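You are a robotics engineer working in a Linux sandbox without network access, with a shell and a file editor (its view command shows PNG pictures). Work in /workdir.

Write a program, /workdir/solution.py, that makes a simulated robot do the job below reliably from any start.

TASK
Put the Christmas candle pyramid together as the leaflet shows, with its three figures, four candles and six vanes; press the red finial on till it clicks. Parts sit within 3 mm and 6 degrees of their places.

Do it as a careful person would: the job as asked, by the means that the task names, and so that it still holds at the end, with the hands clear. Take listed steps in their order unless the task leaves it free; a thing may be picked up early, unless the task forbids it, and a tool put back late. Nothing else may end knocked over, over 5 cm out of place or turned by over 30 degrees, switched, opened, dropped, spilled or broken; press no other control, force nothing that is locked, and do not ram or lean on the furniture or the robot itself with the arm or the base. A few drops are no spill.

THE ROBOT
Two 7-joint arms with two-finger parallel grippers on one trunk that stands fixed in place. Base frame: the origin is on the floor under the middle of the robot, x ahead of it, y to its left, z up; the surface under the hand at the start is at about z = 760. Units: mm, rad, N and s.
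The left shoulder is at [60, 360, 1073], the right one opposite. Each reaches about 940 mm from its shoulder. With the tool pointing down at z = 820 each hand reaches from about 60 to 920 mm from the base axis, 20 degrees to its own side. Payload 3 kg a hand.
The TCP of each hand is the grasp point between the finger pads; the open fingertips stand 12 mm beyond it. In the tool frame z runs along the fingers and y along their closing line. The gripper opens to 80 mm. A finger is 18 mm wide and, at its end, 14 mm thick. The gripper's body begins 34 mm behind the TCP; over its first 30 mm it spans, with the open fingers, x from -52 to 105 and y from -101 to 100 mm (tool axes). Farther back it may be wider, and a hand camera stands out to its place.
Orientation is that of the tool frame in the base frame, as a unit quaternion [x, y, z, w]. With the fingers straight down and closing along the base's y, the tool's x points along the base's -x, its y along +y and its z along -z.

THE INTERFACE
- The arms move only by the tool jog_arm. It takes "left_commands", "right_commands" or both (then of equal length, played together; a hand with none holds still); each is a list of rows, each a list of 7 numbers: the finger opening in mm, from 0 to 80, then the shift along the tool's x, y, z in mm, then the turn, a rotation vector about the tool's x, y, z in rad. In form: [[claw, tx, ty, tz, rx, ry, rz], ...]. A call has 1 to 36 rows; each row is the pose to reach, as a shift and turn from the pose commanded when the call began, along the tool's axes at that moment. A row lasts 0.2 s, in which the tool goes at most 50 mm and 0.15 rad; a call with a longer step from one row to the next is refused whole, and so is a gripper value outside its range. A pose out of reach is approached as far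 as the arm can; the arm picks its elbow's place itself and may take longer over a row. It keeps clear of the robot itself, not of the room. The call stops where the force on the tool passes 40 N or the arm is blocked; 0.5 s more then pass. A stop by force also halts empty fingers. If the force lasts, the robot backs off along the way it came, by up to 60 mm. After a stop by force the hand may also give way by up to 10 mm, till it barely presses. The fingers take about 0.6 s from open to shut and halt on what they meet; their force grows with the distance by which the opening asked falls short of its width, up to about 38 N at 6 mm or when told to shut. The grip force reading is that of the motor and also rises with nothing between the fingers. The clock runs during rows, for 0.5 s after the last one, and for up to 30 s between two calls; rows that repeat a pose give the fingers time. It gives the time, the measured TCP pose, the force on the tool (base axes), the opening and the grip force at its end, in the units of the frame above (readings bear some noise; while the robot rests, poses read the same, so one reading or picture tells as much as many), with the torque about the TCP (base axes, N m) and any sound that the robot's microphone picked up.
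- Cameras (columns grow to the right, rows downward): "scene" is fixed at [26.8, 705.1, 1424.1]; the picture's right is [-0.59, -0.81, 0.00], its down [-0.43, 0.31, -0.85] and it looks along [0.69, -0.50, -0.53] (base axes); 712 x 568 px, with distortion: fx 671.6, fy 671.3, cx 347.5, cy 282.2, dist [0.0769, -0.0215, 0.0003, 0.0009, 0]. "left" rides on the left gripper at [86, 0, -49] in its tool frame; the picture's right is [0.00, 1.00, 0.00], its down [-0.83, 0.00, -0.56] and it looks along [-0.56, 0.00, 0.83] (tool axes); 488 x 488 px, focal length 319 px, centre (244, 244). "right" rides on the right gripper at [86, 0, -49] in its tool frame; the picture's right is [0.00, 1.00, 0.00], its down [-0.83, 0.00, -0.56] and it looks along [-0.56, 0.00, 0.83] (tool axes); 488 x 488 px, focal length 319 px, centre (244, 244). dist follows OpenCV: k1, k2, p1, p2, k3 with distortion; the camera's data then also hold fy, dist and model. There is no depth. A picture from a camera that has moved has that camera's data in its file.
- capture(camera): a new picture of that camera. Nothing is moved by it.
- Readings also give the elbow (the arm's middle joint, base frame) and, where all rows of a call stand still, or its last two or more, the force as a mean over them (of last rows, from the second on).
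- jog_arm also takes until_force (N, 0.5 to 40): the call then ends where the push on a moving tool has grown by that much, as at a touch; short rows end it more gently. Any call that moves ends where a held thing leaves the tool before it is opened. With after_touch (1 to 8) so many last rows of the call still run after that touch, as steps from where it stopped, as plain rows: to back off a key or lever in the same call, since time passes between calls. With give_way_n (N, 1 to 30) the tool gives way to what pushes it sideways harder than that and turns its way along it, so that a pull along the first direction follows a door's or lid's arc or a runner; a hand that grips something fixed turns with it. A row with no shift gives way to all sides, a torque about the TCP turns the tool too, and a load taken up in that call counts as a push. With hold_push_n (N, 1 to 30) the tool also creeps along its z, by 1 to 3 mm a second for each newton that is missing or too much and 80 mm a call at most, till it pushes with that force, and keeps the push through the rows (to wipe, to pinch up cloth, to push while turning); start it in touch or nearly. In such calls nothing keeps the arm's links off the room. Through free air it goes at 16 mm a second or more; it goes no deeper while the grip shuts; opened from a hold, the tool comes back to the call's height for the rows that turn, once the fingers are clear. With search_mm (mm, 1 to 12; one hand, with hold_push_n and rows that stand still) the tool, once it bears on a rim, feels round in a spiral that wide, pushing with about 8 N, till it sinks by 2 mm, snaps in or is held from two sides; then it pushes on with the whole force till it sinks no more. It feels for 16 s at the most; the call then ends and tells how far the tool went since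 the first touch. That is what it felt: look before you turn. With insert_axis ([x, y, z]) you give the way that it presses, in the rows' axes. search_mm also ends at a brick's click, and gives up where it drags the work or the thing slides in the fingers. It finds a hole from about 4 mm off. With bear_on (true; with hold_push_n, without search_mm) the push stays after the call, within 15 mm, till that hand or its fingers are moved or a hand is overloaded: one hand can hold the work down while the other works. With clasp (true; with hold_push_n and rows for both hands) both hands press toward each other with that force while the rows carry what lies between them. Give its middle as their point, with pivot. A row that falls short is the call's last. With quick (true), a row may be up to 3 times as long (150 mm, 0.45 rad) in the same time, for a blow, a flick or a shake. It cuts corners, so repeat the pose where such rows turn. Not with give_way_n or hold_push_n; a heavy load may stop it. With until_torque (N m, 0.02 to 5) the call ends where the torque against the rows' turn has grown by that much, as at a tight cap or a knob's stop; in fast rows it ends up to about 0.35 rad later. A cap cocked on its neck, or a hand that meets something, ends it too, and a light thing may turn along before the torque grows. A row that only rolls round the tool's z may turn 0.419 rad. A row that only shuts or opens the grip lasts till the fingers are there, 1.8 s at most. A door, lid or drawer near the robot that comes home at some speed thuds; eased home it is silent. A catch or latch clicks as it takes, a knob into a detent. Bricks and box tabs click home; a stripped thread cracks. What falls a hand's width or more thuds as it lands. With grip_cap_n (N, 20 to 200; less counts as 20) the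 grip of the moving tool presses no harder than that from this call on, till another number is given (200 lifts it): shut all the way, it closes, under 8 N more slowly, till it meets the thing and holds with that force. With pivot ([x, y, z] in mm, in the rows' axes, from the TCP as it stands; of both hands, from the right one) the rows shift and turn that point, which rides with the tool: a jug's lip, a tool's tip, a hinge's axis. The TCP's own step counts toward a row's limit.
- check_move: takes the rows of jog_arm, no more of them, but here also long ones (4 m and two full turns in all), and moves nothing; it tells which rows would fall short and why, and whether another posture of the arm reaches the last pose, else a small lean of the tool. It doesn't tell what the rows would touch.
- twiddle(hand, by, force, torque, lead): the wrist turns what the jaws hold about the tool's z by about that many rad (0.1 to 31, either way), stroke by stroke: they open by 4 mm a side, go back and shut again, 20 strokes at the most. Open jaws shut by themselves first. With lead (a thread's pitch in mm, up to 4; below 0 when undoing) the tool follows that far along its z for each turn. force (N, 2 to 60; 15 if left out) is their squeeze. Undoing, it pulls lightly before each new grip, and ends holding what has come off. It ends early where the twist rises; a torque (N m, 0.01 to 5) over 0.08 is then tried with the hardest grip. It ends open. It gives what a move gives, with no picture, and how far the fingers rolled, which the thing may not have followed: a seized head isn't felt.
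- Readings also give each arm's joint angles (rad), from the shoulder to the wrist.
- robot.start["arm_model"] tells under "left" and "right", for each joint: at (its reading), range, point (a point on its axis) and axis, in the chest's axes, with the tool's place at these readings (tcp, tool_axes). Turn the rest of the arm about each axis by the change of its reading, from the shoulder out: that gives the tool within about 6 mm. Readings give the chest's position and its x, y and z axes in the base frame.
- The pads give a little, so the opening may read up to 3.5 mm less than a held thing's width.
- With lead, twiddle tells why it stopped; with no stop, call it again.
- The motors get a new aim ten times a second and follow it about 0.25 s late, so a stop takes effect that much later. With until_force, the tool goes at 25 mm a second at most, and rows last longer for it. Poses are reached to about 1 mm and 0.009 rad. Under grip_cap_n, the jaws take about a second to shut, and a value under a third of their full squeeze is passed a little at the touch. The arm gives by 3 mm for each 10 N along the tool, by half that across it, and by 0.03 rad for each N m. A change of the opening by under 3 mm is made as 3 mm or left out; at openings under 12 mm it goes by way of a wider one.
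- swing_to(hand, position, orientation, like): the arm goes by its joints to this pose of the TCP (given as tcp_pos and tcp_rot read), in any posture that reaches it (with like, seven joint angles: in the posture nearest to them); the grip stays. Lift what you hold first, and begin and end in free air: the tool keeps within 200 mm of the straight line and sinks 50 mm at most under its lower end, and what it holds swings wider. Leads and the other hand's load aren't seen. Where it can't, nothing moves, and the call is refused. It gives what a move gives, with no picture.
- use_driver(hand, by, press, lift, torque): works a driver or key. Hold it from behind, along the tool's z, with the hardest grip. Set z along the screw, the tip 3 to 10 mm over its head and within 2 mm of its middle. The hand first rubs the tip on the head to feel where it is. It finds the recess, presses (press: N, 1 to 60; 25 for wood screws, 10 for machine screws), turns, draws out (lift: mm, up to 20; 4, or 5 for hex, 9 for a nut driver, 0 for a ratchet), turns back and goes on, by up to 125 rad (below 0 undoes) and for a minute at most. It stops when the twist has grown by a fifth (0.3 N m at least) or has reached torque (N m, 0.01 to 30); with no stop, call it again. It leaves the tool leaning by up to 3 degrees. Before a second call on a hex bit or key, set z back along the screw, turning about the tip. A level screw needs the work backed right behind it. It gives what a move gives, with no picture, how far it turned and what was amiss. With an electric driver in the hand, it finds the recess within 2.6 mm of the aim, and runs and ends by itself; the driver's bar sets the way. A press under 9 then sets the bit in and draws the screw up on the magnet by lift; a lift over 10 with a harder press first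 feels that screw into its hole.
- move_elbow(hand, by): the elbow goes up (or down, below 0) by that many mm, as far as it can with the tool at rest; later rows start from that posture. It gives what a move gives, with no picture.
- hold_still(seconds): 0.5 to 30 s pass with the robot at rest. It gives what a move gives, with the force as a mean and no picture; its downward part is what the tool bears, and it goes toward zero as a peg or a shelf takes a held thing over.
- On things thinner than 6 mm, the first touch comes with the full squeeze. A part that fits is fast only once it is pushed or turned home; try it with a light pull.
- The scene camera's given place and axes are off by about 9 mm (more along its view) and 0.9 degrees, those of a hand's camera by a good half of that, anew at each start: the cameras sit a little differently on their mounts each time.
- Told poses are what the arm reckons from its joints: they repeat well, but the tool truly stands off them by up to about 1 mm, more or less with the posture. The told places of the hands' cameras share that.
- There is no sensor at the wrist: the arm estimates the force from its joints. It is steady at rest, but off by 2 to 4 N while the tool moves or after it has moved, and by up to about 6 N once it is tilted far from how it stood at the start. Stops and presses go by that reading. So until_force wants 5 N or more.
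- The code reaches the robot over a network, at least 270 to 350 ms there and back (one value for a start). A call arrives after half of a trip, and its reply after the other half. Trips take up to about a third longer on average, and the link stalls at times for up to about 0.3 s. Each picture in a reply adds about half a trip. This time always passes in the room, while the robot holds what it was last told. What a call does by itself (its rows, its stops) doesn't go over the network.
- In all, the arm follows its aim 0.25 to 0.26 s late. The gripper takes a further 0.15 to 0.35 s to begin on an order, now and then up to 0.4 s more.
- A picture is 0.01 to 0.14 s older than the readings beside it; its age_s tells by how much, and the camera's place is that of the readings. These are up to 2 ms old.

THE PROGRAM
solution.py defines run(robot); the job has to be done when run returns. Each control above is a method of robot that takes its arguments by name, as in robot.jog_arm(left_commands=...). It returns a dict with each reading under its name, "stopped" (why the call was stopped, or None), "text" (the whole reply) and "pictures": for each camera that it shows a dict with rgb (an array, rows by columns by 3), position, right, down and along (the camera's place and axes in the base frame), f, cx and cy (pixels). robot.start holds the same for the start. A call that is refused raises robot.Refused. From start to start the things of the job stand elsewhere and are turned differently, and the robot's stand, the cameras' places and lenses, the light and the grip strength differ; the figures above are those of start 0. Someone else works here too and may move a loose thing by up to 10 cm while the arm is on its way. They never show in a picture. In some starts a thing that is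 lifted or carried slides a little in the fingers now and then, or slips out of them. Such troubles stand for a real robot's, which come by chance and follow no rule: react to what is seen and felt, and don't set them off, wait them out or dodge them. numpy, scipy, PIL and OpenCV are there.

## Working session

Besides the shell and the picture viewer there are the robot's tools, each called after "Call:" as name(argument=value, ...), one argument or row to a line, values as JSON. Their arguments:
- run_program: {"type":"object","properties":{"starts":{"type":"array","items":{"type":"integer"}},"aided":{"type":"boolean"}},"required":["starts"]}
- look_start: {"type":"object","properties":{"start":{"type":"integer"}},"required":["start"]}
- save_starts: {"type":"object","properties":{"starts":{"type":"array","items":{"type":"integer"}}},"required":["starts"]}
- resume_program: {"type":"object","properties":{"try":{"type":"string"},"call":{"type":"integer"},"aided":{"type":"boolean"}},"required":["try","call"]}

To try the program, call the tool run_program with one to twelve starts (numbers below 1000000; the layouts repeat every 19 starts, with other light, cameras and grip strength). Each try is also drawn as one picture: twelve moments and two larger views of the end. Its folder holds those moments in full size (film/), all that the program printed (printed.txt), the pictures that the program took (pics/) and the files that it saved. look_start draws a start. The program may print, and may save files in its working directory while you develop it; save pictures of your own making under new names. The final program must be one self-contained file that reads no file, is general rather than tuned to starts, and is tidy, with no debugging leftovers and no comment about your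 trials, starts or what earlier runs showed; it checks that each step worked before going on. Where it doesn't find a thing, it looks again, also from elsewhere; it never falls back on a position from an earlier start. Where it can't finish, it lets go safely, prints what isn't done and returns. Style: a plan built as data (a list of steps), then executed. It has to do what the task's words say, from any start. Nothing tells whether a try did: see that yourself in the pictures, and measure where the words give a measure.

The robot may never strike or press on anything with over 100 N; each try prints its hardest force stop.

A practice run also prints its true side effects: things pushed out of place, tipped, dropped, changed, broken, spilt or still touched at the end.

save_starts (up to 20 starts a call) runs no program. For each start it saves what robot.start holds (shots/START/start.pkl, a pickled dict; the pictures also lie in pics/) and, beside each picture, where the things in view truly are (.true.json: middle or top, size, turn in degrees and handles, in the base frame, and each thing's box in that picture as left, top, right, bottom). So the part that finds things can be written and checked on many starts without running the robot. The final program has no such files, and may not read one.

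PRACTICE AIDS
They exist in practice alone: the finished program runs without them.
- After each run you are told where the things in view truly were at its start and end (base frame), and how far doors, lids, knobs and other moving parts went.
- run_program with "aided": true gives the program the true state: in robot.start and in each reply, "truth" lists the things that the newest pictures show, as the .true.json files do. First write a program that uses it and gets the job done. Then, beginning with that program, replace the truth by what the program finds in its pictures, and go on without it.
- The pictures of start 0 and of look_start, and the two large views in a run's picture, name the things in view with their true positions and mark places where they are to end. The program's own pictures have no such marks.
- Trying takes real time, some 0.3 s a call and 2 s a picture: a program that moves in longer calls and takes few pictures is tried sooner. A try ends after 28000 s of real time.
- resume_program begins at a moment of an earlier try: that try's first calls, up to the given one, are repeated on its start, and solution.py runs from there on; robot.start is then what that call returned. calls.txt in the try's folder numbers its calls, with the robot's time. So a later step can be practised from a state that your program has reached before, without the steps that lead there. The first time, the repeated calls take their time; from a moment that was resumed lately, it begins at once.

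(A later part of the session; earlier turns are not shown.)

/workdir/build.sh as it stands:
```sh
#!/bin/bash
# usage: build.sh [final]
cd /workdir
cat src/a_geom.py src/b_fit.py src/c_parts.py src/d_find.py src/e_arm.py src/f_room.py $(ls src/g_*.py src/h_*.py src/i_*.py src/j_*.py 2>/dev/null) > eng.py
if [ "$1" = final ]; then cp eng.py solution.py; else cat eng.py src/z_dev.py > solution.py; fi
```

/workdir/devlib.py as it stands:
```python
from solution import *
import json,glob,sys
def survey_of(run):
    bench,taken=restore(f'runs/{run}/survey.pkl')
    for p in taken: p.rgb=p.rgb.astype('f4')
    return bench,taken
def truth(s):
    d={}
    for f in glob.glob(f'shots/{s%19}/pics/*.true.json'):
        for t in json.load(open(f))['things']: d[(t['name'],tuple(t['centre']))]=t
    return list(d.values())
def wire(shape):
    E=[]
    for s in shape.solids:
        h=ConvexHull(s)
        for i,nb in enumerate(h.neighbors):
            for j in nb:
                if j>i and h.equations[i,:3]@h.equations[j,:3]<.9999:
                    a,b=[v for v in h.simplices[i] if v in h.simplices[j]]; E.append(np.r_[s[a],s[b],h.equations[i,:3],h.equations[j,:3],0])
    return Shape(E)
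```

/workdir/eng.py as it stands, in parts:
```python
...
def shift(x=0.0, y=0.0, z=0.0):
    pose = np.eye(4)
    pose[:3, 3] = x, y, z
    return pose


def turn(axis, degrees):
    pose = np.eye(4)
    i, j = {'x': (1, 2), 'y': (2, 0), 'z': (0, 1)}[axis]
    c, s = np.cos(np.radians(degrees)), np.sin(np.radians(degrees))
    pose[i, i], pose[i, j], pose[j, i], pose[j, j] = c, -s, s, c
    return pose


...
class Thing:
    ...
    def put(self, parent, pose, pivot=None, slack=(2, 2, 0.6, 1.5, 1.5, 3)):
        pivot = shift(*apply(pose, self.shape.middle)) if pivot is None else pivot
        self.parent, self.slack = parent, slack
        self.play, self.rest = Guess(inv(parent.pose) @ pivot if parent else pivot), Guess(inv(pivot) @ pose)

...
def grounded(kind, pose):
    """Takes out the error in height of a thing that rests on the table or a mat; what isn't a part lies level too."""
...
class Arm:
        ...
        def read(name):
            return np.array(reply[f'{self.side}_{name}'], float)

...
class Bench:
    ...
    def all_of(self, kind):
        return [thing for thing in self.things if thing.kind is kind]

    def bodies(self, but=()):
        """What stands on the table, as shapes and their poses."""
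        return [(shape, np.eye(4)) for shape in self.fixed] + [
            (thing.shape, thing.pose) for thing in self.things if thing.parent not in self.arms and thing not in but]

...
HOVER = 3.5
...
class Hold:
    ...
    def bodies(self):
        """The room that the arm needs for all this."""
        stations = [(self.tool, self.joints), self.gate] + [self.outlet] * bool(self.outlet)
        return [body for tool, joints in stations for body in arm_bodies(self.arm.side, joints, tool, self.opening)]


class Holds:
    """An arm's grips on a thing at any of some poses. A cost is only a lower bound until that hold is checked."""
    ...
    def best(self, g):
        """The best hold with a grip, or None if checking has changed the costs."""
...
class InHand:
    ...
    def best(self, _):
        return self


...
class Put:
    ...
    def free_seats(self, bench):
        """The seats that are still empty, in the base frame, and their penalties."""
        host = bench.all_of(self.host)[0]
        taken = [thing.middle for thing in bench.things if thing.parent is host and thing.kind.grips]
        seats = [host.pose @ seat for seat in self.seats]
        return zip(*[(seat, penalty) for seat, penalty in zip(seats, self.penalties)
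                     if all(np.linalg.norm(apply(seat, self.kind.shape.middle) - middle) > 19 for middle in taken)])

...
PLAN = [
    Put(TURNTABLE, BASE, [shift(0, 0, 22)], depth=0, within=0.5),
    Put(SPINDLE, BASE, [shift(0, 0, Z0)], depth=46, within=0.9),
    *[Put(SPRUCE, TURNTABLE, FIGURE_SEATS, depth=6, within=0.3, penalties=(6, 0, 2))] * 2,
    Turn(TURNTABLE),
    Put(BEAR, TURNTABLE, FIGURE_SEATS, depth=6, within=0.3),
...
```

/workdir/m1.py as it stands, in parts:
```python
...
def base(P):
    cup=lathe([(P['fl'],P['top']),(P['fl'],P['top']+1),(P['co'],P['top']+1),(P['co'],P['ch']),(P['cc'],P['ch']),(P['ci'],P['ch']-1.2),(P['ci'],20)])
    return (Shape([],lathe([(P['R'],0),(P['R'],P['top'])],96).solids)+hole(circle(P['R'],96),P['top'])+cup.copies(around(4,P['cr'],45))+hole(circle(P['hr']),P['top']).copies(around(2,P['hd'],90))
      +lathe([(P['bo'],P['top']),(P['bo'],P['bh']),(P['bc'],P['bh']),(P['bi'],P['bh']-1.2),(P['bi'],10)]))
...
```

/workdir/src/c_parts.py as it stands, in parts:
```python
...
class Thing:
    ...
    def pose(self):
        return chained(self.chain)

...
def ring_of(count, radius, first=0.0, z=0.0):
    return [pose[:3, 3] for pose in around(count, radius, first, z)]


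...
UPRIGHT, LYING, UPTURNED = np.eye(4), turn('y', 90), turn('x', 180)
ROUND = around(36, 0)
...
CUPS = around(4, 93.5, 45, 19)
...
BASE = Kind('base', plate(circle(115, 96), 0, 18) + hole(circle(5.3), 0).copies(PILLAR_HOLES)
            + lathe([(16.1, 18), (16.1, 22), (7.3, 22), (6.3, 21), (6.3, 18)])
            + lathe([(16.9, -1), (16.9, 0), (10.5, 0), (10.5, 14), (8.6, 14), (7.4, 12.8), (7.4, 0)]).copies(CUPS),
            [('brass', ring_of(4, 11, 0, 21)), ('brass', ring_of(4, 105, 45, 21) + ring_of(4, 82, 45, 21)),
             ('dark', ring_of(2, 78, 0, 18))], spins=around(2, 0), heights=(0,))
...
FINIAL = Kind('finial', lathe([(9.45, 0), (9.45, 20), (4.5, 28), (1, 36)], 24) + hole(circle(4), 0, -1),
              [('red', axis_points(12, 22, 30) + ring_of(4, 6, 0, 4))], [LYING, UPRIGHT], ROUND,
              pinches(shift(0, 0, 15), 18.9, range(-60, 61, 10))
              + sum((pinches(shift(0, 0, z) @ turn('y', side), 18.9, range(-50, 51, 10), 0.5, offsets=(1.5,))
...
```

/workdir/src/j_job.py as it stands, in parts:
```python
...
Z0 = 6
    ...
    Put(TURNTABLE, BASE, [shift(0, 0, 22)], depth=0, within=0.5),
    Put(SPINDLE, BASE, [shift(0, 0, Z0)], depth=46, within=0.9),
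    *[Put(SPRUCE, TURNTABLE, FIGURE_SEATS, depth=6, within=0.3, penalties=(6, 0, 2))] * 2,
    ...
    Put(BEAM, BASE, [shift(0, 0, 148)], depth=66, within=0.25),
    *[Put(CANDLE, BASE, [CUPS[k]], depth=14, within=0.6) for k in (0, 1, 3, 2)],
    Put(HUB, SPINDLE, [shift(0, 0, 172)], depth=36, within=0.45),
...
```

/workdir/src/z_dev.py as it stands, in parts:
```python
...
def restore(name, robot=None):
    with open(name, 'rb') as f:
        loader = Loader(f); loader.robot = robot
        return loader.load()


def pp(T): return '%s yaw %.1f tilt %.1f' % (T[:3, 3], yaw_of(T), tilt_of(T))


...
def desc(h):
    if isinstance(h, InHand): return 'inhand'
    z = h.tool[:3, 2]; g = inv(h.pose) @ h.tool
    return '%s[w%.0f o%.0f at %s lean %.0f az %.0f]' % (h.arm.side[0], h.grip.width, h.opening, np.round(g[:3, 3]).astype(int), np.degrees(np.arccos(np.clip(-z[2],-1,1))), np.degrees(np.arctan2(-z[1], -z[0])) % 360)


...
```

View /workdir/tmp/a.png

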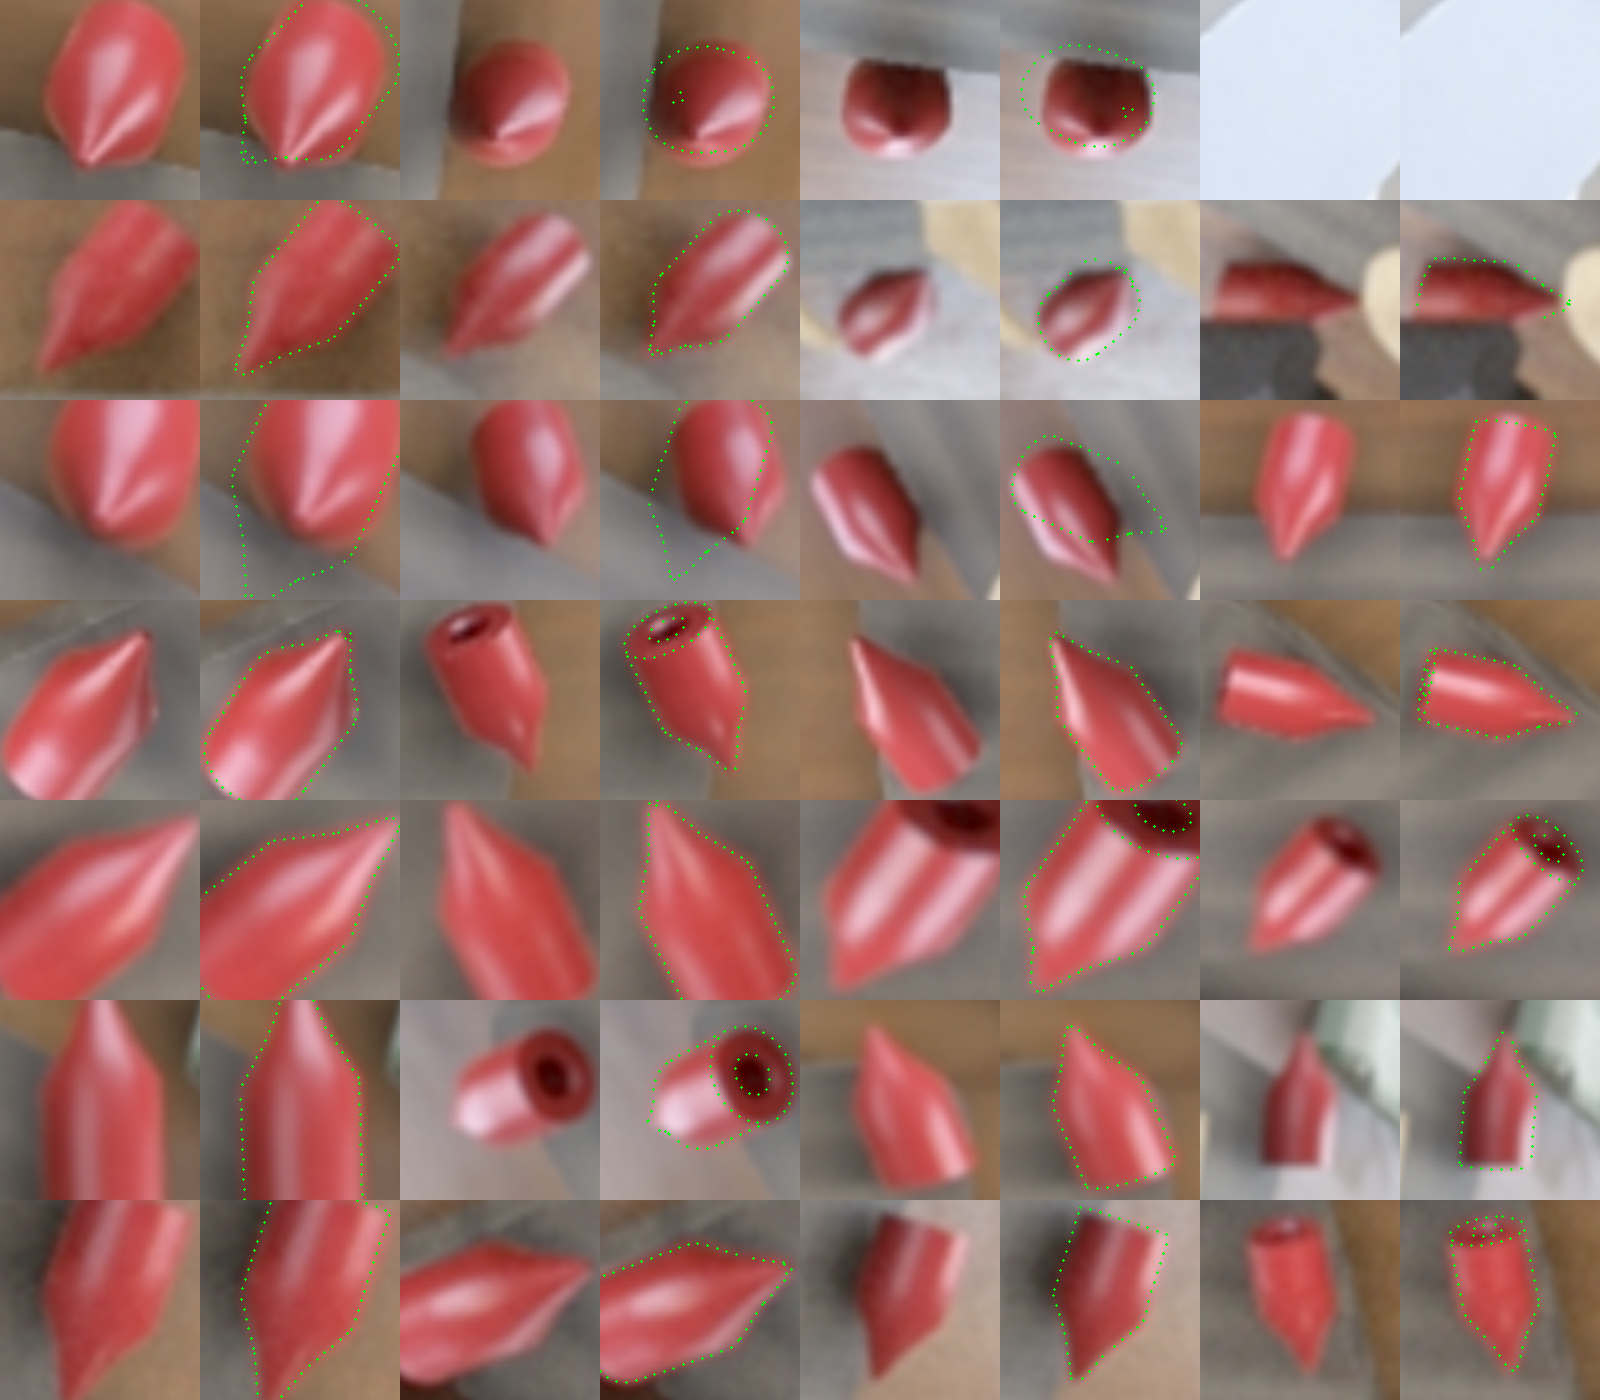

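```bash
cd /workdir && python - <<'E'
import re
p='src/c_parts.py'; s=open(p).read()
s=s.replace("""ring_of(4, 6, 0, 4))], [LYING, UPRIGHT], ROUND,""","""ring_of(4, 6, 0, 4))],
              [LYING, turn('y', 60), turn('y', 112), UPRIGHT], ROUND,""")
open(p,'w').write(s)
p='src/j_job.py'; s=open(p).read()
s=s.replace("for k in (0, 1, 3, 2)]","for k in (1, 2, 3, 0)]").replace("Z0 = 6\n","").replace("shift(0, 0, Z0)","shift(0, 0, 6)")
open(p,'w').write(s)
E
./build.sh; cat f4.py; python - <<'E'
from devlib import *
b=restore('runs/015_start23/ck00.pkl')[0]; base=b.all_of(BASE)[0]
print([ (base.pose@c)[:3,3] for c in CUPS])
E
```

```text
from devlib import *
import solution
NAMES={'turntable':'pyramid turntable','spindle':'pyramid spindle','bear':'little bear','spruce':'little spruce','pillar':'turned pillar','beam':'cross beam','candle':'pyramid candle','hub':'rotor hub','vane':'rotor vane'}
def prepare(run):
    bench,taken=survey_of(run); base=bench.things[0]; P=taken[4:28]
    if run.endswith('23'):
        base.put(None,levelled(base.pose))
    for p in P: p.covers=[]
    for arm in bench.arms:
        Q=[p for p in taken if p.chain[2] is arm.mount]; V=Q[3:7] if arm.side=='left' else Q[2:6]
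        for p in V: p.chain[0].pose=p.chain[0].prior
        c=arm.cast.copy()
        for _ in range(2 if arm.mount.pose[0,3]>91 or run.endswith('23') else 1): arm.cast=c.copy(); calibrate_on_base(arm,base,V,(1,1,.05,.01,.01,.5))
        for p in Q: p.cast=arm.cast
    for p in P: p.covers=[(base.shape,base.chain)]
    return bench,P
if __name__=='__main__':
  only=[a for a in sys.argv[1:] if not a.isdigit()]
  for s in [int(a) for a in sys.argv[1:] if a.isdigit()]:
    run=glob.glob(f'runs/01[23]_start{s}')[0][5:]; bench,P=prepare(run); y=bench.things[0].middle[1]; T=truth(s); line=['%d: '%s]
    solution.look_closer=lambda *a:line.append('CLOSER ') or []; solution.sweep=lambda *a:line.append('SWEEP ')
    for kit,low,high in (([(LEAFLET,1)],(850,y-300),(1200,y+300)),(RIGHT_KIT,(NEAR,y-600),(FAR,y+150)),(LEFT_KIT,(NEAR,y-100),(FAR,y+600))):
        for kind,count in kit:
            if only and kind.name not in only: continue
            t=time.time()
            try: sure=seek(bench,P,kind,count,low,high)
            except Trouble as e: sure=[]; line.append(str(e))
            C=np.array([x['centre'] for x in T if x['name']==NAMES.get(kind.name)])
            def e(t): return '%.2f'%t.score+('/%.0f'%min(99,np.linalg.norm(C-t.middle,axis=1).min()) if len(C) and kind is not VANE else '')
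            line.append('%s(%.0fs) %s; '%(kind.name,time.time()-t,' '.join(map(e,sure))))
    print(''.join(line),flush=True)
    if not only: bench.fixed=[TABLE_TOP,BEYOND]; save(bench,f'tmp/bench{s}.pkl')
    sheet([overlay(p,[(t.shape,t.chain) for t in bench.things],330) for p in P],6,f'tmp/s{s}.png')
[array([836.03, -46.72, 779.02]), array([836.18,  85.51, 779.01]), array([703.95,  85.66, 779.01]), array([703.8 , -46.57, 779.02])]
```

```bash
cd /workdir && sed -i 's/for k in (1, 2, 3, 0)\]/for k in (0, 3, 2, 1)]/' src/j_job.py && ./build.sh && (OMP_NUM_THREADS=1 nohup sh -c 'python f4.py 23 27; python p2.py 23 27 candle finial; python p2.py 25 34 37 20 22 candle finial' > tmp/o1.txt 2>&1 &) ; cat dev.json; tail -5 runs/018_start23/log.txt; grep CHECK runs/017_start23/log.txt
```

```text
{"from":"017_start23/ck03.pkl","until":8,"keep":1}
 190   348s     l jog_arm 13  tcp [790.5 398.2 845.6] F [ 0.5 -0.4  0.1] w 0.0 STOP stopped in row 5 (left hand): the held thing left the tool; the commanded pose is now the measured one
 190   348s choose NONE ['[792.81 401.15 797.12] yaw -144.0 tilt 1.4']
 190   348s choose NONE ['[792.81 401.15 797.12] yaw -144.0 tilt 1.4']
 190   348s choose NONE ['[792.81 401.15 797.12] yaw -144.0 tilt 1.4']
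 190   348s choose NONE ['[792.81 401.15 797.12] yaw -144.0 tilt 1.4']
 183   335s CHECKPOINT 3 call 183 real 47
```

Call:
resume_program(
  try="017_start23",
  call=183,
)

```text
start 23: the program ran to its end; ended at 556 s after 130 calls; force stops 0; side effects: none; picture: runs/019_start23/film.png
truly, at the start (base frame, mm): pyramid base middle [770.0, 20.0, 776.0], turned -90.0 degrees; pyramid turntable middle [707.0, 242.0, 785.0], turned -90.0 degrees; pyramid spindle middle [854.0, 405.0, 874.0], turned -90.0 degrees; little spruce middle [666.0, 431.0, 803.0], turned -90.0 degrees; little spruce middle [792.0, 399.0, 803.0], turned -28.0 degrees; turned pillar middle [854.0, 449.0, 849.0], turned -90.0 degrees; turned pillar middle [854.0, 361.0, 849.0], turned -90.0 degrees; cross beam middle [638.0, -333.0, 776.0], turned -92.0 degrees; pyramid candle middle [854.0, 317.0, 807.0], turned -90.0 degrees; pyramid candle middle [854.0, 273.0, 807.0], turned -90.0 degrees; pyramid candle middle [855.0, 229.0, 807.0], turned -90.0 degrees; pyramid candle middle [855.0, 185.0, 807.0], turned -90.0 degrees; rotor hub middle [673.0, -169.0, 783.0], turned -92.0 degrees; rotor vane middle [598.0, -8.0, 772.0], turned 111.0 degrees; rotor vane middle [806.0, -207.0, 789.0], turned -2.0 degrees; rotor vane middle [804.0, -258.0, 789.0], turned -2.0 degrees
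truly, at the end (base frame, mm): pyramid base middle [770.0, 20.0, 776.0], turned -90.0 degrees; pyramid turntable middle [770.0, 19.0, 797.0], turned 152.0 degrees; pyramid spindle middle [769.0, 19.0, 870.0], turned -116.0 degrees; little bear middle [730.0, 17.0, 802.0], turned -91.0 degrees; little spruce middle [791.0, -15.0, 819.0], turned 168.0 degrees; little spruce middle [789.0, 54.0, 819.0], turned 167.0 degrees; turned pillar middle [770.0, 98.0, 843.0], turned -133.0 degrees; turned pillar middle [770.0, -58.0, 843.0], turned -155.0 degrees; cross beam middle [638.0, -333.0, 776.0], turned -92.0 degrees; pyramid candle middle [854.0, 317.0, 807.0], turned -90.0 degrees; pyramid candle middle [854.0, 273.0, 807.0], turned -90.0 degrees; pyramid candle middle [855.0, 229.0, 807.0], turned -90.0 degrees; pyramid candle middle [855.0, 185.0, 807.0], turned -90.0 degrees; rotor hub middle [673.0, -169.0, 783.0], turned -92.0 degrees; rotor vane middle [598.0, -8.0, 772.0], turned 111.0 degrees; rotor vane middle [806.0, -207.0, 789.0], turned -2.0 degrees
ALL STEPS DONE
calls 313 sim 554.6 real 425 cpu 10
```

```bash
cd /workdir && cut -c1-190 runs/019_start23/log.txt | grep -v swing_to; cat tmp/o1.txt
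```

```text
 183   336s choose spruce cost 7.6 [792.64 399.71 772.93] yaw -4.6 tilt 0.2 l[w24 o40 at [ 1  0 35] lean 20 az 186]  -> l[w24 o40 at [ 1  0 35] lean 20 az 220]
 185   340s   track spruce  0.6 n2 [793.05 399.77 771.84] yaw -4.6 tilt 0.3
 186   343s     l jog_arm 8  tcp [783.2 398.6 828.9] F [ 0.6 -0.4 -1.3] w 40.2 
 187   343s   track spruce  0.67 n2 [793.2  399.44 770.8 ] yaw -4.3 tilt 0.1
 188   345s     l jog_arm 5 {'until_force': 12} tcp [790.5 399.2 806.4] F [-0.9 -0.2  0.4] w 40.2 
 189   347s     l jog_arm 1  tcp [790.4 399.4 806.3] F [-0.8 -0.4  0.3] w 23.0 
 190   349s     l jog_arm 8  tcp [790.  399.7 882.9] F [ 0.  -0.6 -0.4] w 23.0 
 191   349s   track spruce  0.84 n2 in hand [ 0.17 -0.08  0.18 -0.41  0.04  0.23]
 191   349s choose spruce cost 6.7 [792.37 399.62 848.06] yaw -174.8 tilt 0.2 inhand  -> l[w24 o40 at [ 1  0 35] lean 20 az 141]
 196   359s   track spruce  0.81 n2 in hand [ 0.45 -0.1  -0.06 -0.46 -0.04  0.31] on host [ -32.77 -105.53   87.87   -0.07   -0.33 -130.25]
 197   365s     l jog_arm 15  tcp [729.1  21.7 831.8] F [-0.6  0.3  0.3] w 22.8 
 199   365s   track spruce  0.85 n2 in hand [ 0.5  -0.12 -0.05 -0.4  -0.16  0.27] on host [   0.04  -40.57   14.4    -0.21   -0.29 -130.19]
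 200   368s     l jog_arm 4  tcp [729.6  21.6 832.1] F [-0.8 -0.4  1.7] w 22.8 
 202   368s   track spruce  0.84 n2 in hand [ 0.49 -0.12 -0.05 -0.4  -0.14  0.19] on host [  -0.25  -39.69   14.74   -0.26    0.34 -129.6 ]
 203   370s     l jog_arm 4  tcp [729.5  21.8 832. ] F [-1.5  0.3 -0.1] w 22.8 
 205   370s   track spruce  0.84 n2 in hand [ 0.54 -0.11 -0.1  -0.34 -0.16  0.01] on host [  -0.07  -39.82   14.67    0.41   -0.26 -129.93]
 206   374s     l jog_arm 9 {'until_force': 7} tcp [729.3  21.3 821.6] F [-0.7  0.4  1.8] w 22.8 
 208   374s   track spruce  0.82 n2 in hand [ 0.43 -0.11  0.01 -0.32 -0.11  0.01] on host [  -0.06  -39.82    5.38   -1.73   -2.77 -129.97]
 209   379s     l jog_arm 13  tcp [698.2  45.4 927.3] F [-0.5  0.1 -1.7] w 39.8 
 211   379s   track spruce  0.8 n2 [730.22  19.62 786.81] yaw -93.9 tilt 0.3 on host [ -0.04 -39.97   5.04  -0.32  -0.11  -3.94]
 211   379s CHECKPOINT 4 call 211 real 90
 214   387s   track spruce  0.71 n2 [730.48  20.44 786.63] yaw -93.2 tilt 0.6
 215   393s     l jog_arm 21  tcp [728.9  19.4 843.9] F [ 0.   0.1 -0.5] w 39.8 
 216   393s   track spruce  0.78 n2 [730.99  20.63 786.82] yaw -93.2 tilt 0.2
 217   396s     l jog_arm 5 {'until_force': 12} tcp [728.8  19.3 822.4] F [ 0.5 -1.4  0.3] w 39.8 
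 218   397s     l jog_arm 1  tcp [728.8  19.2 822.1] F [ 0.5 -1.5  0.1] w 22.8 
 219   402s     l jog_arm 22 {'until_force': 12} tcp [748.7  55.4 822.1] F [-0.8 -0.2 -0.4] w 23.0 
 220   408s     l jog_arm 20  tcp [ 749.    55.3 1015. ] F [ 0.6 -2.4 -0.2] w 39.9 
 221   408s   track turntable  0.94 n2 [770.59  20.01 782.12] yaw -146.7 tilt 0.2 on host [-1.88 39.29 -4.88  0.24  0.13  3.52]
 224   413s   track spruce  0.76 n2 [751.15  52.1  786.39] yaw -148.4 tilt 1.0
 225   416s     l jog_arm 7  tcp [743.9  61.3 841.8] F [-2.1 -0.1 -0.5] w 39.9 
 226   416s   track spruce  0.77 n2 [751.17  52.85 786.92] yaw -149.9 tilt 0.5
 227   418s     l jog_arm 5 {'until_force': 12} tcp [750.7  52.9 822.9] F [-2.   1.2 -0.5] w 39.9 
 228   420s     l jog_arm 1  tcp [750.6  53.2 822.9] F [-1.7  1.4 -0.6] w 23.4 
 229   425s     l jog_arm 22 {'until_force': 12} tcp [789.5  54.  823.2] F [ 0.2 -0.3 -0.5] w 23.2 
 230   430s     l jog_arm 18  tcp [ 788.9   53.4 1000.7] F [-1.2  0.7 -0.2] w 39.3 
 231   430s   track turntable  0.9 n2 [770.34  19.49 782.27] yaw 152.1 tilt 0.3 on host [-1.77 38.73 -4.25  0.09 -0.27  3.55]
 231   430s CHECKPOINT 5 call 231 real 178
 231   430s choose bear cost 2.9 [587.13 152.38 761.2 ] yaw 106.0 tilt 0.4 l[w33 o49 at [ 1 -2 27] lean 30 az 16]  -> l[w33 o49 at [ 1 -2 27] lean 30 az 182]
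 234   435s   track bear  0.69 n2 [585.54 152.39 761.2 ] yaw 106.7 tilt 0.7
 235   438s     l jog_arm 6  tcp [597.3 157.  808.1] F [-2.1 -0.5  1. ] w 49.3 
 236   438s   track bear  0.7 n2 [585.36 152.23 761.05] yaw 107.2 tilt 0.7
 237   440s     l jog_arm 5 {'until_force': 12} tcp [586.2 153.3 788.7] F [0.  0.4 1.6] w 49.3 
 238   442s     l jog_arm 1  tcp [586.4 153.6 789. ] F [-0.5  0.   1.4] w 32.8 
 239   444s     l jog_arm 4  tcp [587.9 153.3 816.4] F [-1.4 -1.1  0.3] w 32.8 
 240   444s   track bear  0.74 n2 in hand [ 1.25  0.03 -0.5  -0.66  0.46 -0.44]
 240   444s choose bear cost 0.7 [587.87 152.   788.68] yaw 106.8 tilt 0.5 inhand  -> l[w34 o50 at [ 1  0 27] lean 30 az 180]
 245   457s   track bear  0.74 n2 in hand [ 1.23  0.03 -0.45 -1.26  0.48 -1.86] on host [ 58.92  21.43  38.49   0.55  -0.57 121.4 ]
 246   460s     l jog_arm 7  tcp [732.   17.7 824.8] F [-0.9 -0.5  0. ] w 32.8 
 248   460s   track bear  0.73 n2 in hand [ 1.24 -0.01 -0.45 -1.56  0.49 -2.24] on host [ 34.1   19.62  14.85   0.12  -0.25 120.66]
 249   463s     l jog_arm 4  tcp [731.   17.7 824.1] F [ 0.5 -0.6  0.5] w 32.8 
 251   463s   track bear  0.73 n2 in hand [ 1.13  0.02 -0.34 -1.61  0.4  -2.36] on host [ 34.58  20.    14.35  -0.17   0.27 119.89]
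 252   467s     l jog_arm 9 {'until_force': 7} tcp [731.4  17.7 814.7] F [-0.6  0.4  0.3] w 32.8 
 254   467s   track bear  0.71 n2 in hand [ 1.04  0.07 -0.23 -1.51  0.61 -2.69] on host [ 34.55  19.58   4.97  -0.08  -0.45 120.02]
 255   471s     l jog_arm 9  tcp [697.9  17.8 871.6] F [ 0.5 -1.1 -1. ] w 49.8 
 257   471s   track bear  0.7 n2 [730.76  18.29 787.  ] yaw -89.9 tilt 0.3 on host [ 34.73  19.7    4.88  -0.04  -0.34 118.18]
 257   471s CHECKPOINT 6 call 257 real 257
 257   471s choose pillar cost 1.8 [855.06 361.64 773.75] yaw 4.4 tilt 0.3 l[w20 o36 at [ -1   0 139] lean 20 az 174]  -> l[w20 o36 at [ -1   0 139] lean 20 az 110]
 258   474s     l jog_arm 1  tcp [697.9  17.7 871.5] F [ 0.5 -1.  -1. ] w 35.8 
 261   478s   track pillar  0.74 n2 [855.11 361.75 773.05] yaw 3.9 tilt 0.1
 262   481s     l jog_arm 6  tcp [846.3 362.6 933. ] F [-2.1 -1.  -0.6] w 35.8 
 263   481s   track pillar  0.74 n2 [854.91 361.66 773.05] yaw 3.7 tilt 0.1
 264   484s     l jog_arm 5 {'until_force': 12} tcp [854.2 361.2 912.1] F [-2.3 -2.1 -0.5] w 35.8 
 265   485s     l jog_arm 1  tcp [854.3 361.3 912.3] F [-2.  -1.9 -0.9] w 19.0 
 266   488s     l jog_arm 9  tcp [854.1 362.7 975.9] F [ 0.6 -0.2 -1. ] w 19.0 
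 267   488s   track pillar  0.74 n2 in hand [ 0.62  0.05 -0.17 -0.19  0.12  0.09]
 267   488s choose pillar cost 0.9 [854.56 363.01 836.23] yaw -5.7 tilt 0.1 inhand  -> l[w20 o36 at [ -1   0 139] lean 20 az 109]
 274   502s   track pillar  0.79 n2 in hand [ 0.66  0.08 -0.18 -0.18  0.14 -0.05] on host [79.83 -0.74 90.08 -0.24 -0.32 19.99]
 275   506s     l jog_arm 11  tcp [770.9 -57.8 921.6] F [-0.7 -1.5  0.3] w 19.0 
 277   506s   track pillar  0.78 n2 in hand [ 0.59  0.07 -0.12 -0.32  0.15 -0.32] on host [79.23 -0.06 22.06 -0.15 -0.32 20.27]
 278   509s     l jog_arm 4  tcp [770.3 -57.5 921.2] F [-2.5 -2.  -0.8] w 19.0 
 280   509s   track pillar  0.78 n2 in hand [ 0.59  0.05 -0.12 -0.44  0.15 -0.68] on host [77.27 -0.26 21.32  0.2   0.31 20.66]
 281   512s     l jog_arm 4  tcp [771.  -57.4 920.4] F [-1.2 -1.  -0.6] w 19.0 
 283   512s   track pillar  0.79 n2 in hand [ 0.54  0.04 -0.09 -0.62  0.19 -1.19] on host [78.48  0.18 20.83  0.04 -0.04 20.31]
 284   516s     l jog_arm 9 {'until_force': 7} tcp [770.4 -56.9 906.7] F [-0.5 -1.7  1. ] w 19.0 
 286   516s   track pillar  0.78 n2 in hand [ 0.69  0.05 -0.22 -0.84  0.05 -1.88] on host [78.09 -0.48  7.09 -0.05 -0.18 20.71]
 287   521s     l jog_arm 14  tcp [ 756.4  -17.8 1020.5] F [ 1.2 -1.  -1.6] w 36.0 
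 289   521s   track pillar  0.8 n2 [769.69 -58.42 767.11] yaw -89.0 tilt 0.1 on host [78.04 -0.46  7.09  0.08 -0.12  1.03]
 289   521s CHECKPOINT 7 call 289 real 363
 289   521s choose pillar cost 1.3 [854.39 449.55 773.69] yaw 4.5 tilt 0.2 l[w20 o36 at [ -1   0 139] lean 10 az 174]  -> l[w20 o36 at [ -1   0 139] lean 10 az 130]
 292   526s   track pillar  0.73 n2 [854.38 449.2  773.62] yaw 3.9 tilt 0.2
 293   528s     l jog_arm 4  tcp [849.6 449.1 934.9] F [ 0.  -0.6  0.6] w 36.0 
 294   528s   track pillar  0.69 n2 [854.38 449.35 772.7 ] yaw 2.6 tilt 0.2
 295   531s     l jog_arm 5 {'until_force': 12} tcp [854.4 449.3 912. ] F [-0.7  0.  -1.4] w 36.0 
 296   532s     l jog_arm 1  tcp [854.4 449.4 912.3] F [-0.7 -0.1 -1.1] w 19.0 
 297   535s     l jog_arm 7  tcp [854.3 449.7 951.5] F [-0.9  0.9 -0.9] w 18.9 
 298   535s   track pillar  0.77 n2 in hand [ 0.61  0.06 -0.43 -0.22 -0.02 -0.17]
 298   535s choose pillar cost 0.5 [854.25 449.87 812.26] yaw -5.4 tilt 0.1 inhand  -> l[w20 o36 at [  0   0 139] lean 10 az 129]
 304   543s   track pillar  0.79 n2 in hand [ 0.72  0.09 -0.49 -0.21 -0.06 -0.36] on host [-77.3    0.04  67.91  -0.12   0.11  39.95]
 305   546s     l jog_arm 8  tcp [770.8  97.1 920.9] F [-0.1  0.3  0.1] w 18.9 
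 307   546s   track pillar  0.79 n2 in hand [ 0.82  0.07 -0.57 -0.21 -0.06 -0.39] on host [-77.72  -0.12  22.05  -0.11   0.14  39.93]
 308   550s     l jog_arm 10 {'until_force': 7} tcp [770.6  97.9 906.1] F [-0.9 -1.4  1.4] w 18.9 
 310   550s   track pillar  0.78 n2 in hand [ 0.81  0.06 -0.56 -0.26  0.04 -0.54] on host [-77.67  -0.04   6.89  -0.05  -0.2   40.05]
 311   555s     l jog_arm 8  tcp [764.6 105.2 958.8] F [ 0.3 -1.7 -0.7] w 35.8 
 313   555s   track pillar  0.83 n2 [770.08  97.24 766.93] yaw 90.3 tilt 0.2 on host [ -77.58   -0.04    6.92    0.26    0.02 -179.74]
 313   555s CHECKPOINT 8 call 313 real 425
Traceback (most recent call last):
  File "/workdir/f4.py", line 20, in <module>
    run=glob.glob(f'runs/01[23]_start{s}')[0][5:]; bench,P=prepare(run); y=bench.things[0].middle[1]; T=truth(s); line=['%d: '%s]
                                                           ~~~~~~~^^^^^
  File "/workdir/f4.py", line 7, in prepare
    base.put(None,levelled(base.pose))
                  ^^^^^^^^
NameError: name 'levelled' is not defined. Did you mean: 'reversed'?
start 23 by 19
candle     4s (854,317 t2) l[w14 o30 at [ 3  0 36] lean 60 az 146] => r[w14 o30 at [ 7  0 61] lean 85 az 257] -> az314 lean 70/264 o16
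candle     0s (854,272 t0) l[w14 o30 at [-1  0 61] lean 10 az 133] -> az224 lean 10/164 o16
candle     0s (855,229 t0) l[w14 o30 at [-1  0 61] lean 10 az 139] -> az134 lean 10/144 o16
candle     1s (854,183 t0) l[w14 o30 at [ 3  0 59] lean 80 az 139] -> az44 lean 80/94 o16
finial    17s FAIL there is no way to put a finial on the spindle [ 901.07 -188.31  768.53] yaw 132.4 tilt 64.7
start 27 by 119
candle    121s FAIL there is no way to put a candle on the base [849.29 293.17 770.13] yaw 4.9 tilt 1.1
candle     1s (849,336 t1) l[w14 o30 at [-1  0 61] lean 11 az 229] -> az224 lean 10/164 o16
candle     0s (849,380 t0) l[w14 o30 at [-1  0 61] lean 10 az 221] -> az134 lean 9/144 o16
candle     1s (850,425 t0) l[w14 o30 at [ 3  0 59] lean 80 az 215] -> az44 lean 80/94 o16
finial    18s FAIL there is no way to put a finial on the spindle [ 910.21 -270.28  769.37] yaw 165.4 tilt 82.5
start 25 by 20
candle     5s (848,325 t0) l[w14 o30 at [ 3  0 36] lean 60 az 148] => r[w14 o30 at [ 7  0 61] lean 85 az 257] -> az314 lean 69/264 o16
candle     1s (848,280 t0) l[w14 o30 at [-1  0 61] lean 10 az 125] -> az224 lean 10/164 o16
candle     0s (848,236 t0) l[w14 o30 at [-1  0 61] lean 10 az 132] -> az134 lean 10/144 o16
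candle     1s (847,192 t0) l[w14 o30 at [ 3  0 59] lean 80 az 142] -> az44 lean 80/94 o16
finial    17s FAIL there is no way to put a finial on the spindle [ 907.94 -304.92  769.44] yaw 90.6 tilt 88.2
start 34 by 119
candle    90s FAIL there is no way to put a candle on the base [849.16 425.87 770.07] yaw -8.9 tilt 0.6
candle     0s (849,381 t0) l[w14 o30 at [-1  0 61] lean 10 az 166] -> az224 lean 10/164 o16
candle     0s (849,293 t0) l[w14 o30 at [-1  0 61] lean 9 az 180] -> az134 lean 10/144 o16
candle     5s FAIL there is no way to put a candle on the base [859.08 322.42 778.63] yaw -89.0 tilt 91.4
finial    31s FAIL there is no way to put a finial on the spindle [ 718.46 -322.2   779.57] yaw -7.3 tilt 90.3
start 37 by 20
candle     3s (856,313 t0) l[w14 o30 at [ 3  0 36] lean 60 az 148] => r[w14 o30 at [ 7  0 61] lean 85 az 257] -> az314 lean 69/264 o16
candle     1s (857,269 t0) l[w14 o30 at [-1  0 61] lean 20 az 129] -> az224 lean 19/164 o16
candle     0s (856,225 t0) l[w14 o30 at [-1  0 61] lean 10 az 133] -> az134 lean 10/144 o16
candle     1s (856,180 t0) l[w14 o30 at [ 3  0 59] lean 80 az 137] -> az44 lean 80/94 o16
finial    32s FAIL there is no way to put a finial on the spindle [ 675.   -391.11  779.44] yaw 37.3 tilt 89.4
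start 20 by -29
candle     4s (848,275 t0) l[w14 o30 at [ 3  0 36] lean 60 az 142] => r[w14 o30 at [ 7  0 61] lean 103 az 257] -> az314 lean 70/264 o16
candle     0s (848,231 t0) l[w14 o30 at [-1  0 61] lean 20 az 132] -> az224 lean 20/174 o16
candle     0s (848,187 t0) l[w14 o30 at [-1  0 61] lean 10 az 136] -> az134 lean 10/144 o16
candle     1s (848,143 t0) l[w14 o30 at [ 3  0 59] lean 80 az 138] -> az44 lean 80/94 o16
finial    31s FAIL there is no way to put a finial on the spindle [ 869.28 -487.27  779.45] yaw 70.0 tilt 88.9
start 22 by 20
candle     3s (848,325 t1) l[w14 o30 at [ 3  0 36] lean 60 az 140] => r[w14 o30 at [ 7  0 61] lean 85 az 257] -> az314 lean 70/264 o16
candle     1s (848,281 t0) l[w14 o30 at [-1  0 61] lean 10 az 129] -> az224 lean 9/164 o16
candle     0s (848,236 t3) l[w14 o30 at [-1  0 61] lean 9 az 141] -> az134 lean 9/144 o16
candle     1s (848,192 t0) l[w14 o30 at [ 3  0 59] lean 80 az 140] -> az44 lean 79/94 o16
finial    36s FAIL there is no way to put a finial on the spindle [ 743.   -438.91  779.45] yaw -125.6 tilt 89.3
```

View /workdir/runs/019_start23/step07.png

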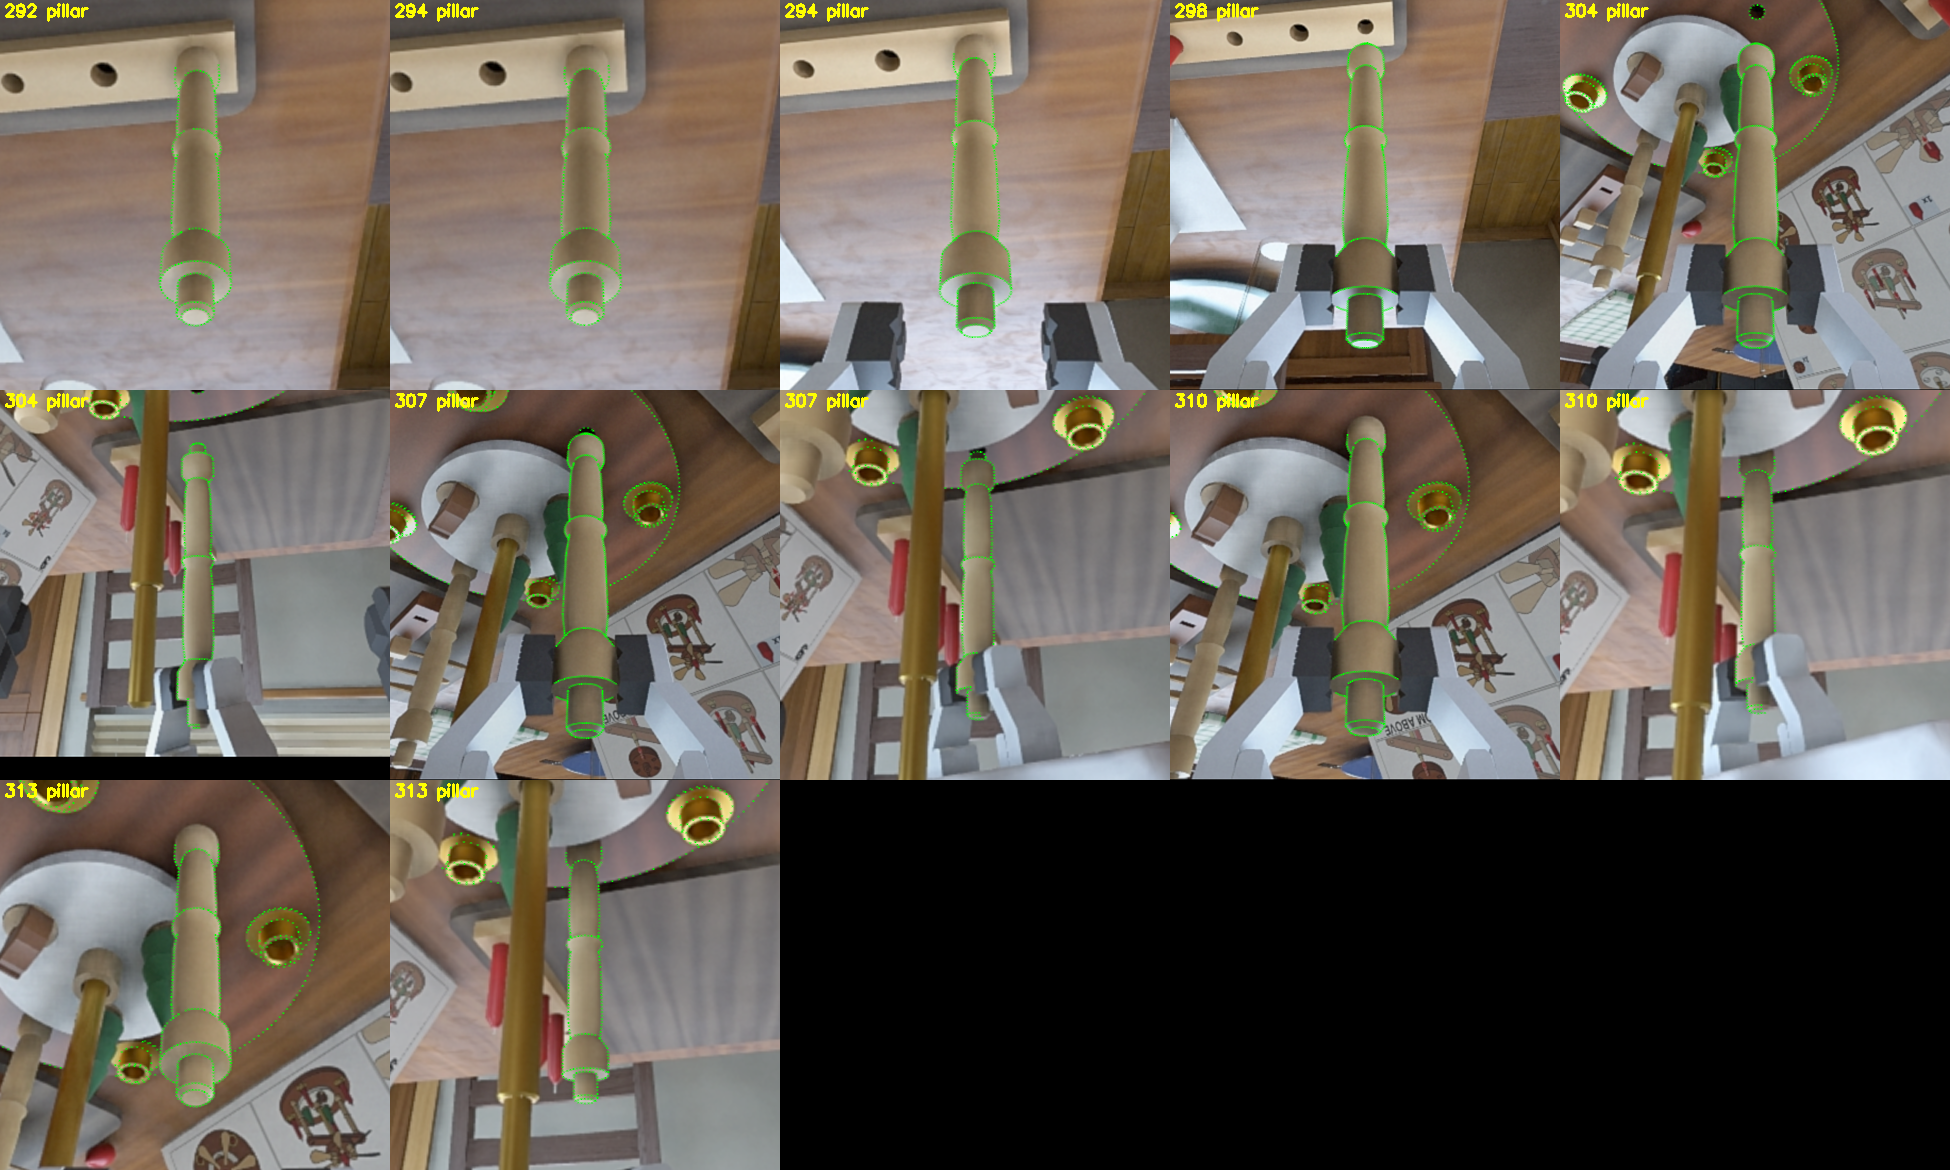

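```bash
cd /workdir && pkill -f p2.py; sed -i "s/base.put(None,levelled(base.pose))/base.put(None,grounded(BASE,base.pose))/" f4.py && cat > p3.py <<'E'
from p2 import *
def upto(s,k):
    bench=restore(f'tmp/bench{s}.pkl'); bench=bench[0] if type(bench) is tuple else bench
    for t in bench.things: t.put(None,grounded(t.kind,t.pose))
    for step in PLAN[:k]:
        if isinstance(step,Put):
            th=[x for x in bench.all_of(step.kind) if not x.parent][0]; th.put(bench.all_of(step.host)[0],list(step.free_seats(bench))[0][-1])
    return bench
def listing(H,n=12,limit=20):
    out=[]
    for g in range(len(H.grips)):
        while H.costs[g].min()<limit:
            h=H.best(g)
            if h: out.append((H.costs[g].min(),desc(h),'camera up %.1f'%h.tool[2,0])); break
    for o in sorted(out)[:n]: print('   %.1f %s %s'%o)
    print('  ',len(out),'of',len(H.grips))
if __name__=='__main__':
    s,k=sys.argv[1],int(sys.argv[2]); bench=upto(s,k); step=PLAN[k]
    things=[x for x in bench.all_of(step.kind) if not x.parent]
    seats,pen=step.free_seats(bench); print(seats[0][:3,3])
    for arm in bench.arms:
        H=Holds(bench.bodies(),arm,things[0],seats,step.kind.grips,step.depth+HOVER); print('place',arm.side,np.isfinite(H.costs).sum()); listing(H)
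    for th in things[:1]:
      for arm in bench.arms:
        H=Holds(bench.bodies([th]),arm,th,[th.pose],step.kind.grips); print('pick',arm.side,pp(th.pose),np.isfinite(H.costs).sum()); listing(H,30)
E
python p3.py 22 20; python p3.py 27 9
```

```text
[770.36  20.23 964.  ]
place left 726
   0 of 57
place right 644
   0 of 57
pick left [ 743.   -438.91  779.45] yaw -125.6 tilt 89.3 0
   0 of 57
pick right [ 743.   -438.91  779.45] yaw -125.6 tilt 89.3 126
   1.2 r[w19 o35 at [5 0 8] lean 9 az 271] camera up 0.0
   1.3 r[w19 o35 at [-5  0  8] lean 9 az 271] camera up -0.0
   1.3 r[w19 o35 at [5 0 9] lean 13 az 219] camera up -0.2
   1.4 r[w19 o35 at [5 0 7] lean 14 az 317] camera up 0.2
   1.5 r[w19 o35 at [-5  0  9] lean 13 az 219] camera up 0.2
   1.5 r[w19 o35 at [-5  0  7] lean 14 az 317] camera up -0.2
   1.5 r[w19 o35 at [ 5  0 10] lean 21 az 199] camera up -0.3
   1.6 r[w19 o35 at [-5  0 10] lean 21 az 199] camera up 0.3
   1.6 r[w19 o35 at [ 5  0 -2] lean 9 az 271] camera up 0.0
   1.6 r[w19 o35 at [5 0 6] lean 22 az 334] camera up 0.4
   1.7 r[w19 o35 at [ 4  0 10] lean 30 az 191] camera up -0.5
   1.7 r[w19 o35 at [-4  0 10] lean 30 az 191] camera up 0.5
   1.7 r[w19 o35 at [ 3  0 17] lean 30 az 191] camera up -0.5
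   1.7 r[w19 o35 at [-5  0 -2] lean 9 az 271] camera up -0.0
   1.7 r[w19 o35 at [-3  0 17] lean 40 az 186] camera up 0.6
   1.8 r[w19 o35 at [-5  0  6] lean 22 az 334] camera up -0.4
   1.8 r[w19 o35 at [-3  0 17] lean 30 az 191] camera up 0.5
   1.9 r[w19 o35 at [-4  0 11] lean 40 az 186] camera up 0.6
   1.9 r[w19 o35 at [ 5  0 -1] lean 13 az 219] camera up -0.2
   2.0 r[w19 o35 at [ 5  0 -3] lean 14 az 317] camera up 0.2
   2.0 r[w19 o35 at [-5  0 -1] lean 13 az 219] camera up 0.2
   2.0 r[w19 o35 at [5 0 0] lean 21 az 199] camera up -0.3
   2.1 r[w19 o35 at [-5  0 -3] lean 14 az 317] camera up -0.2
   2.1 r[w19 o35 at [4 0 0] lean 30 az 191] camera up -0.5
   2.1 r[w19 o35 at [-5  0  0] lean 21 az 199] camera up 0.3
   2.2 r[w19 o35 at [-4  0  1] lean 40 az 186] camera up 0.6
   2.2 r[w19 o35 at [-4  0  0] lean 30 az 191] camera up 0.5
   2.5 r[w19 o29 at [ 5  0 -4] lean 28 az 315] camera up 0.3
   2.7 r[w19 o29 at [-5  0 -4] lean 28 az 315] camera up -0.3
   29 of 57
[837.06  52.98 779.  ]
place left 208
   0 of 57
place right 141
   0 of 57
pick left [849.29 293.17 770.13] yaw 4.9 tilt 1.1 685
   0.8 l[w14 o30 at [ 1  0 61] lean 19 az 227] camera up 0.3
   0.9 l[w14 o30 at [ 1  0 61] lean 9 az 240] camera up 0.2
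   0.9 l[w14 o30 at [-1  0 61] lean 10 az 109] camera up -0.2
   1.0 l[w14 o30 at [-1  0 61] lean 19 az 206] camera up -0.3
   1.1 l[w14 o30 at [ 2  0 61] lean 29 az 216] camera up 0.5
   1.1 l[w14 o30 at [-2  0 61] lean 29 az 216] camera up -0.5
   1.3 l[w14 o30 at [-1  0 65] lean 9 az 119] camera up -0.2
   1.3 l[w14 o30 at [ 3  0 65] lean 19 az 237] camera up 0.3
   1.3 l[w14 o30 at [ 0  0 62] lean 1 az 1] camera up 0.0
   1.4 l[w14 o30 at [ 1  0 65] lean 9 az 240] camera up 0.2
   1.4 l[w14 o30 at [-3  0 65] lean 19 az 217] camera up -0.3
   1.6 l[w14 o30 at [ 4  0 64] lean 29 az 206] camera up 0.5
   1.6 l[w14 o30 at [-4  0 64] lean 29 az 206] camera up -0.5
   1.8 l[w14 o30 at [ 0  0 66] lean 1 az 1] camera up 0.0
   14 of 57
pick right [849.29 293.17 770.13] yaw 4.9 tilt 1.1 0
   0 of 57
```

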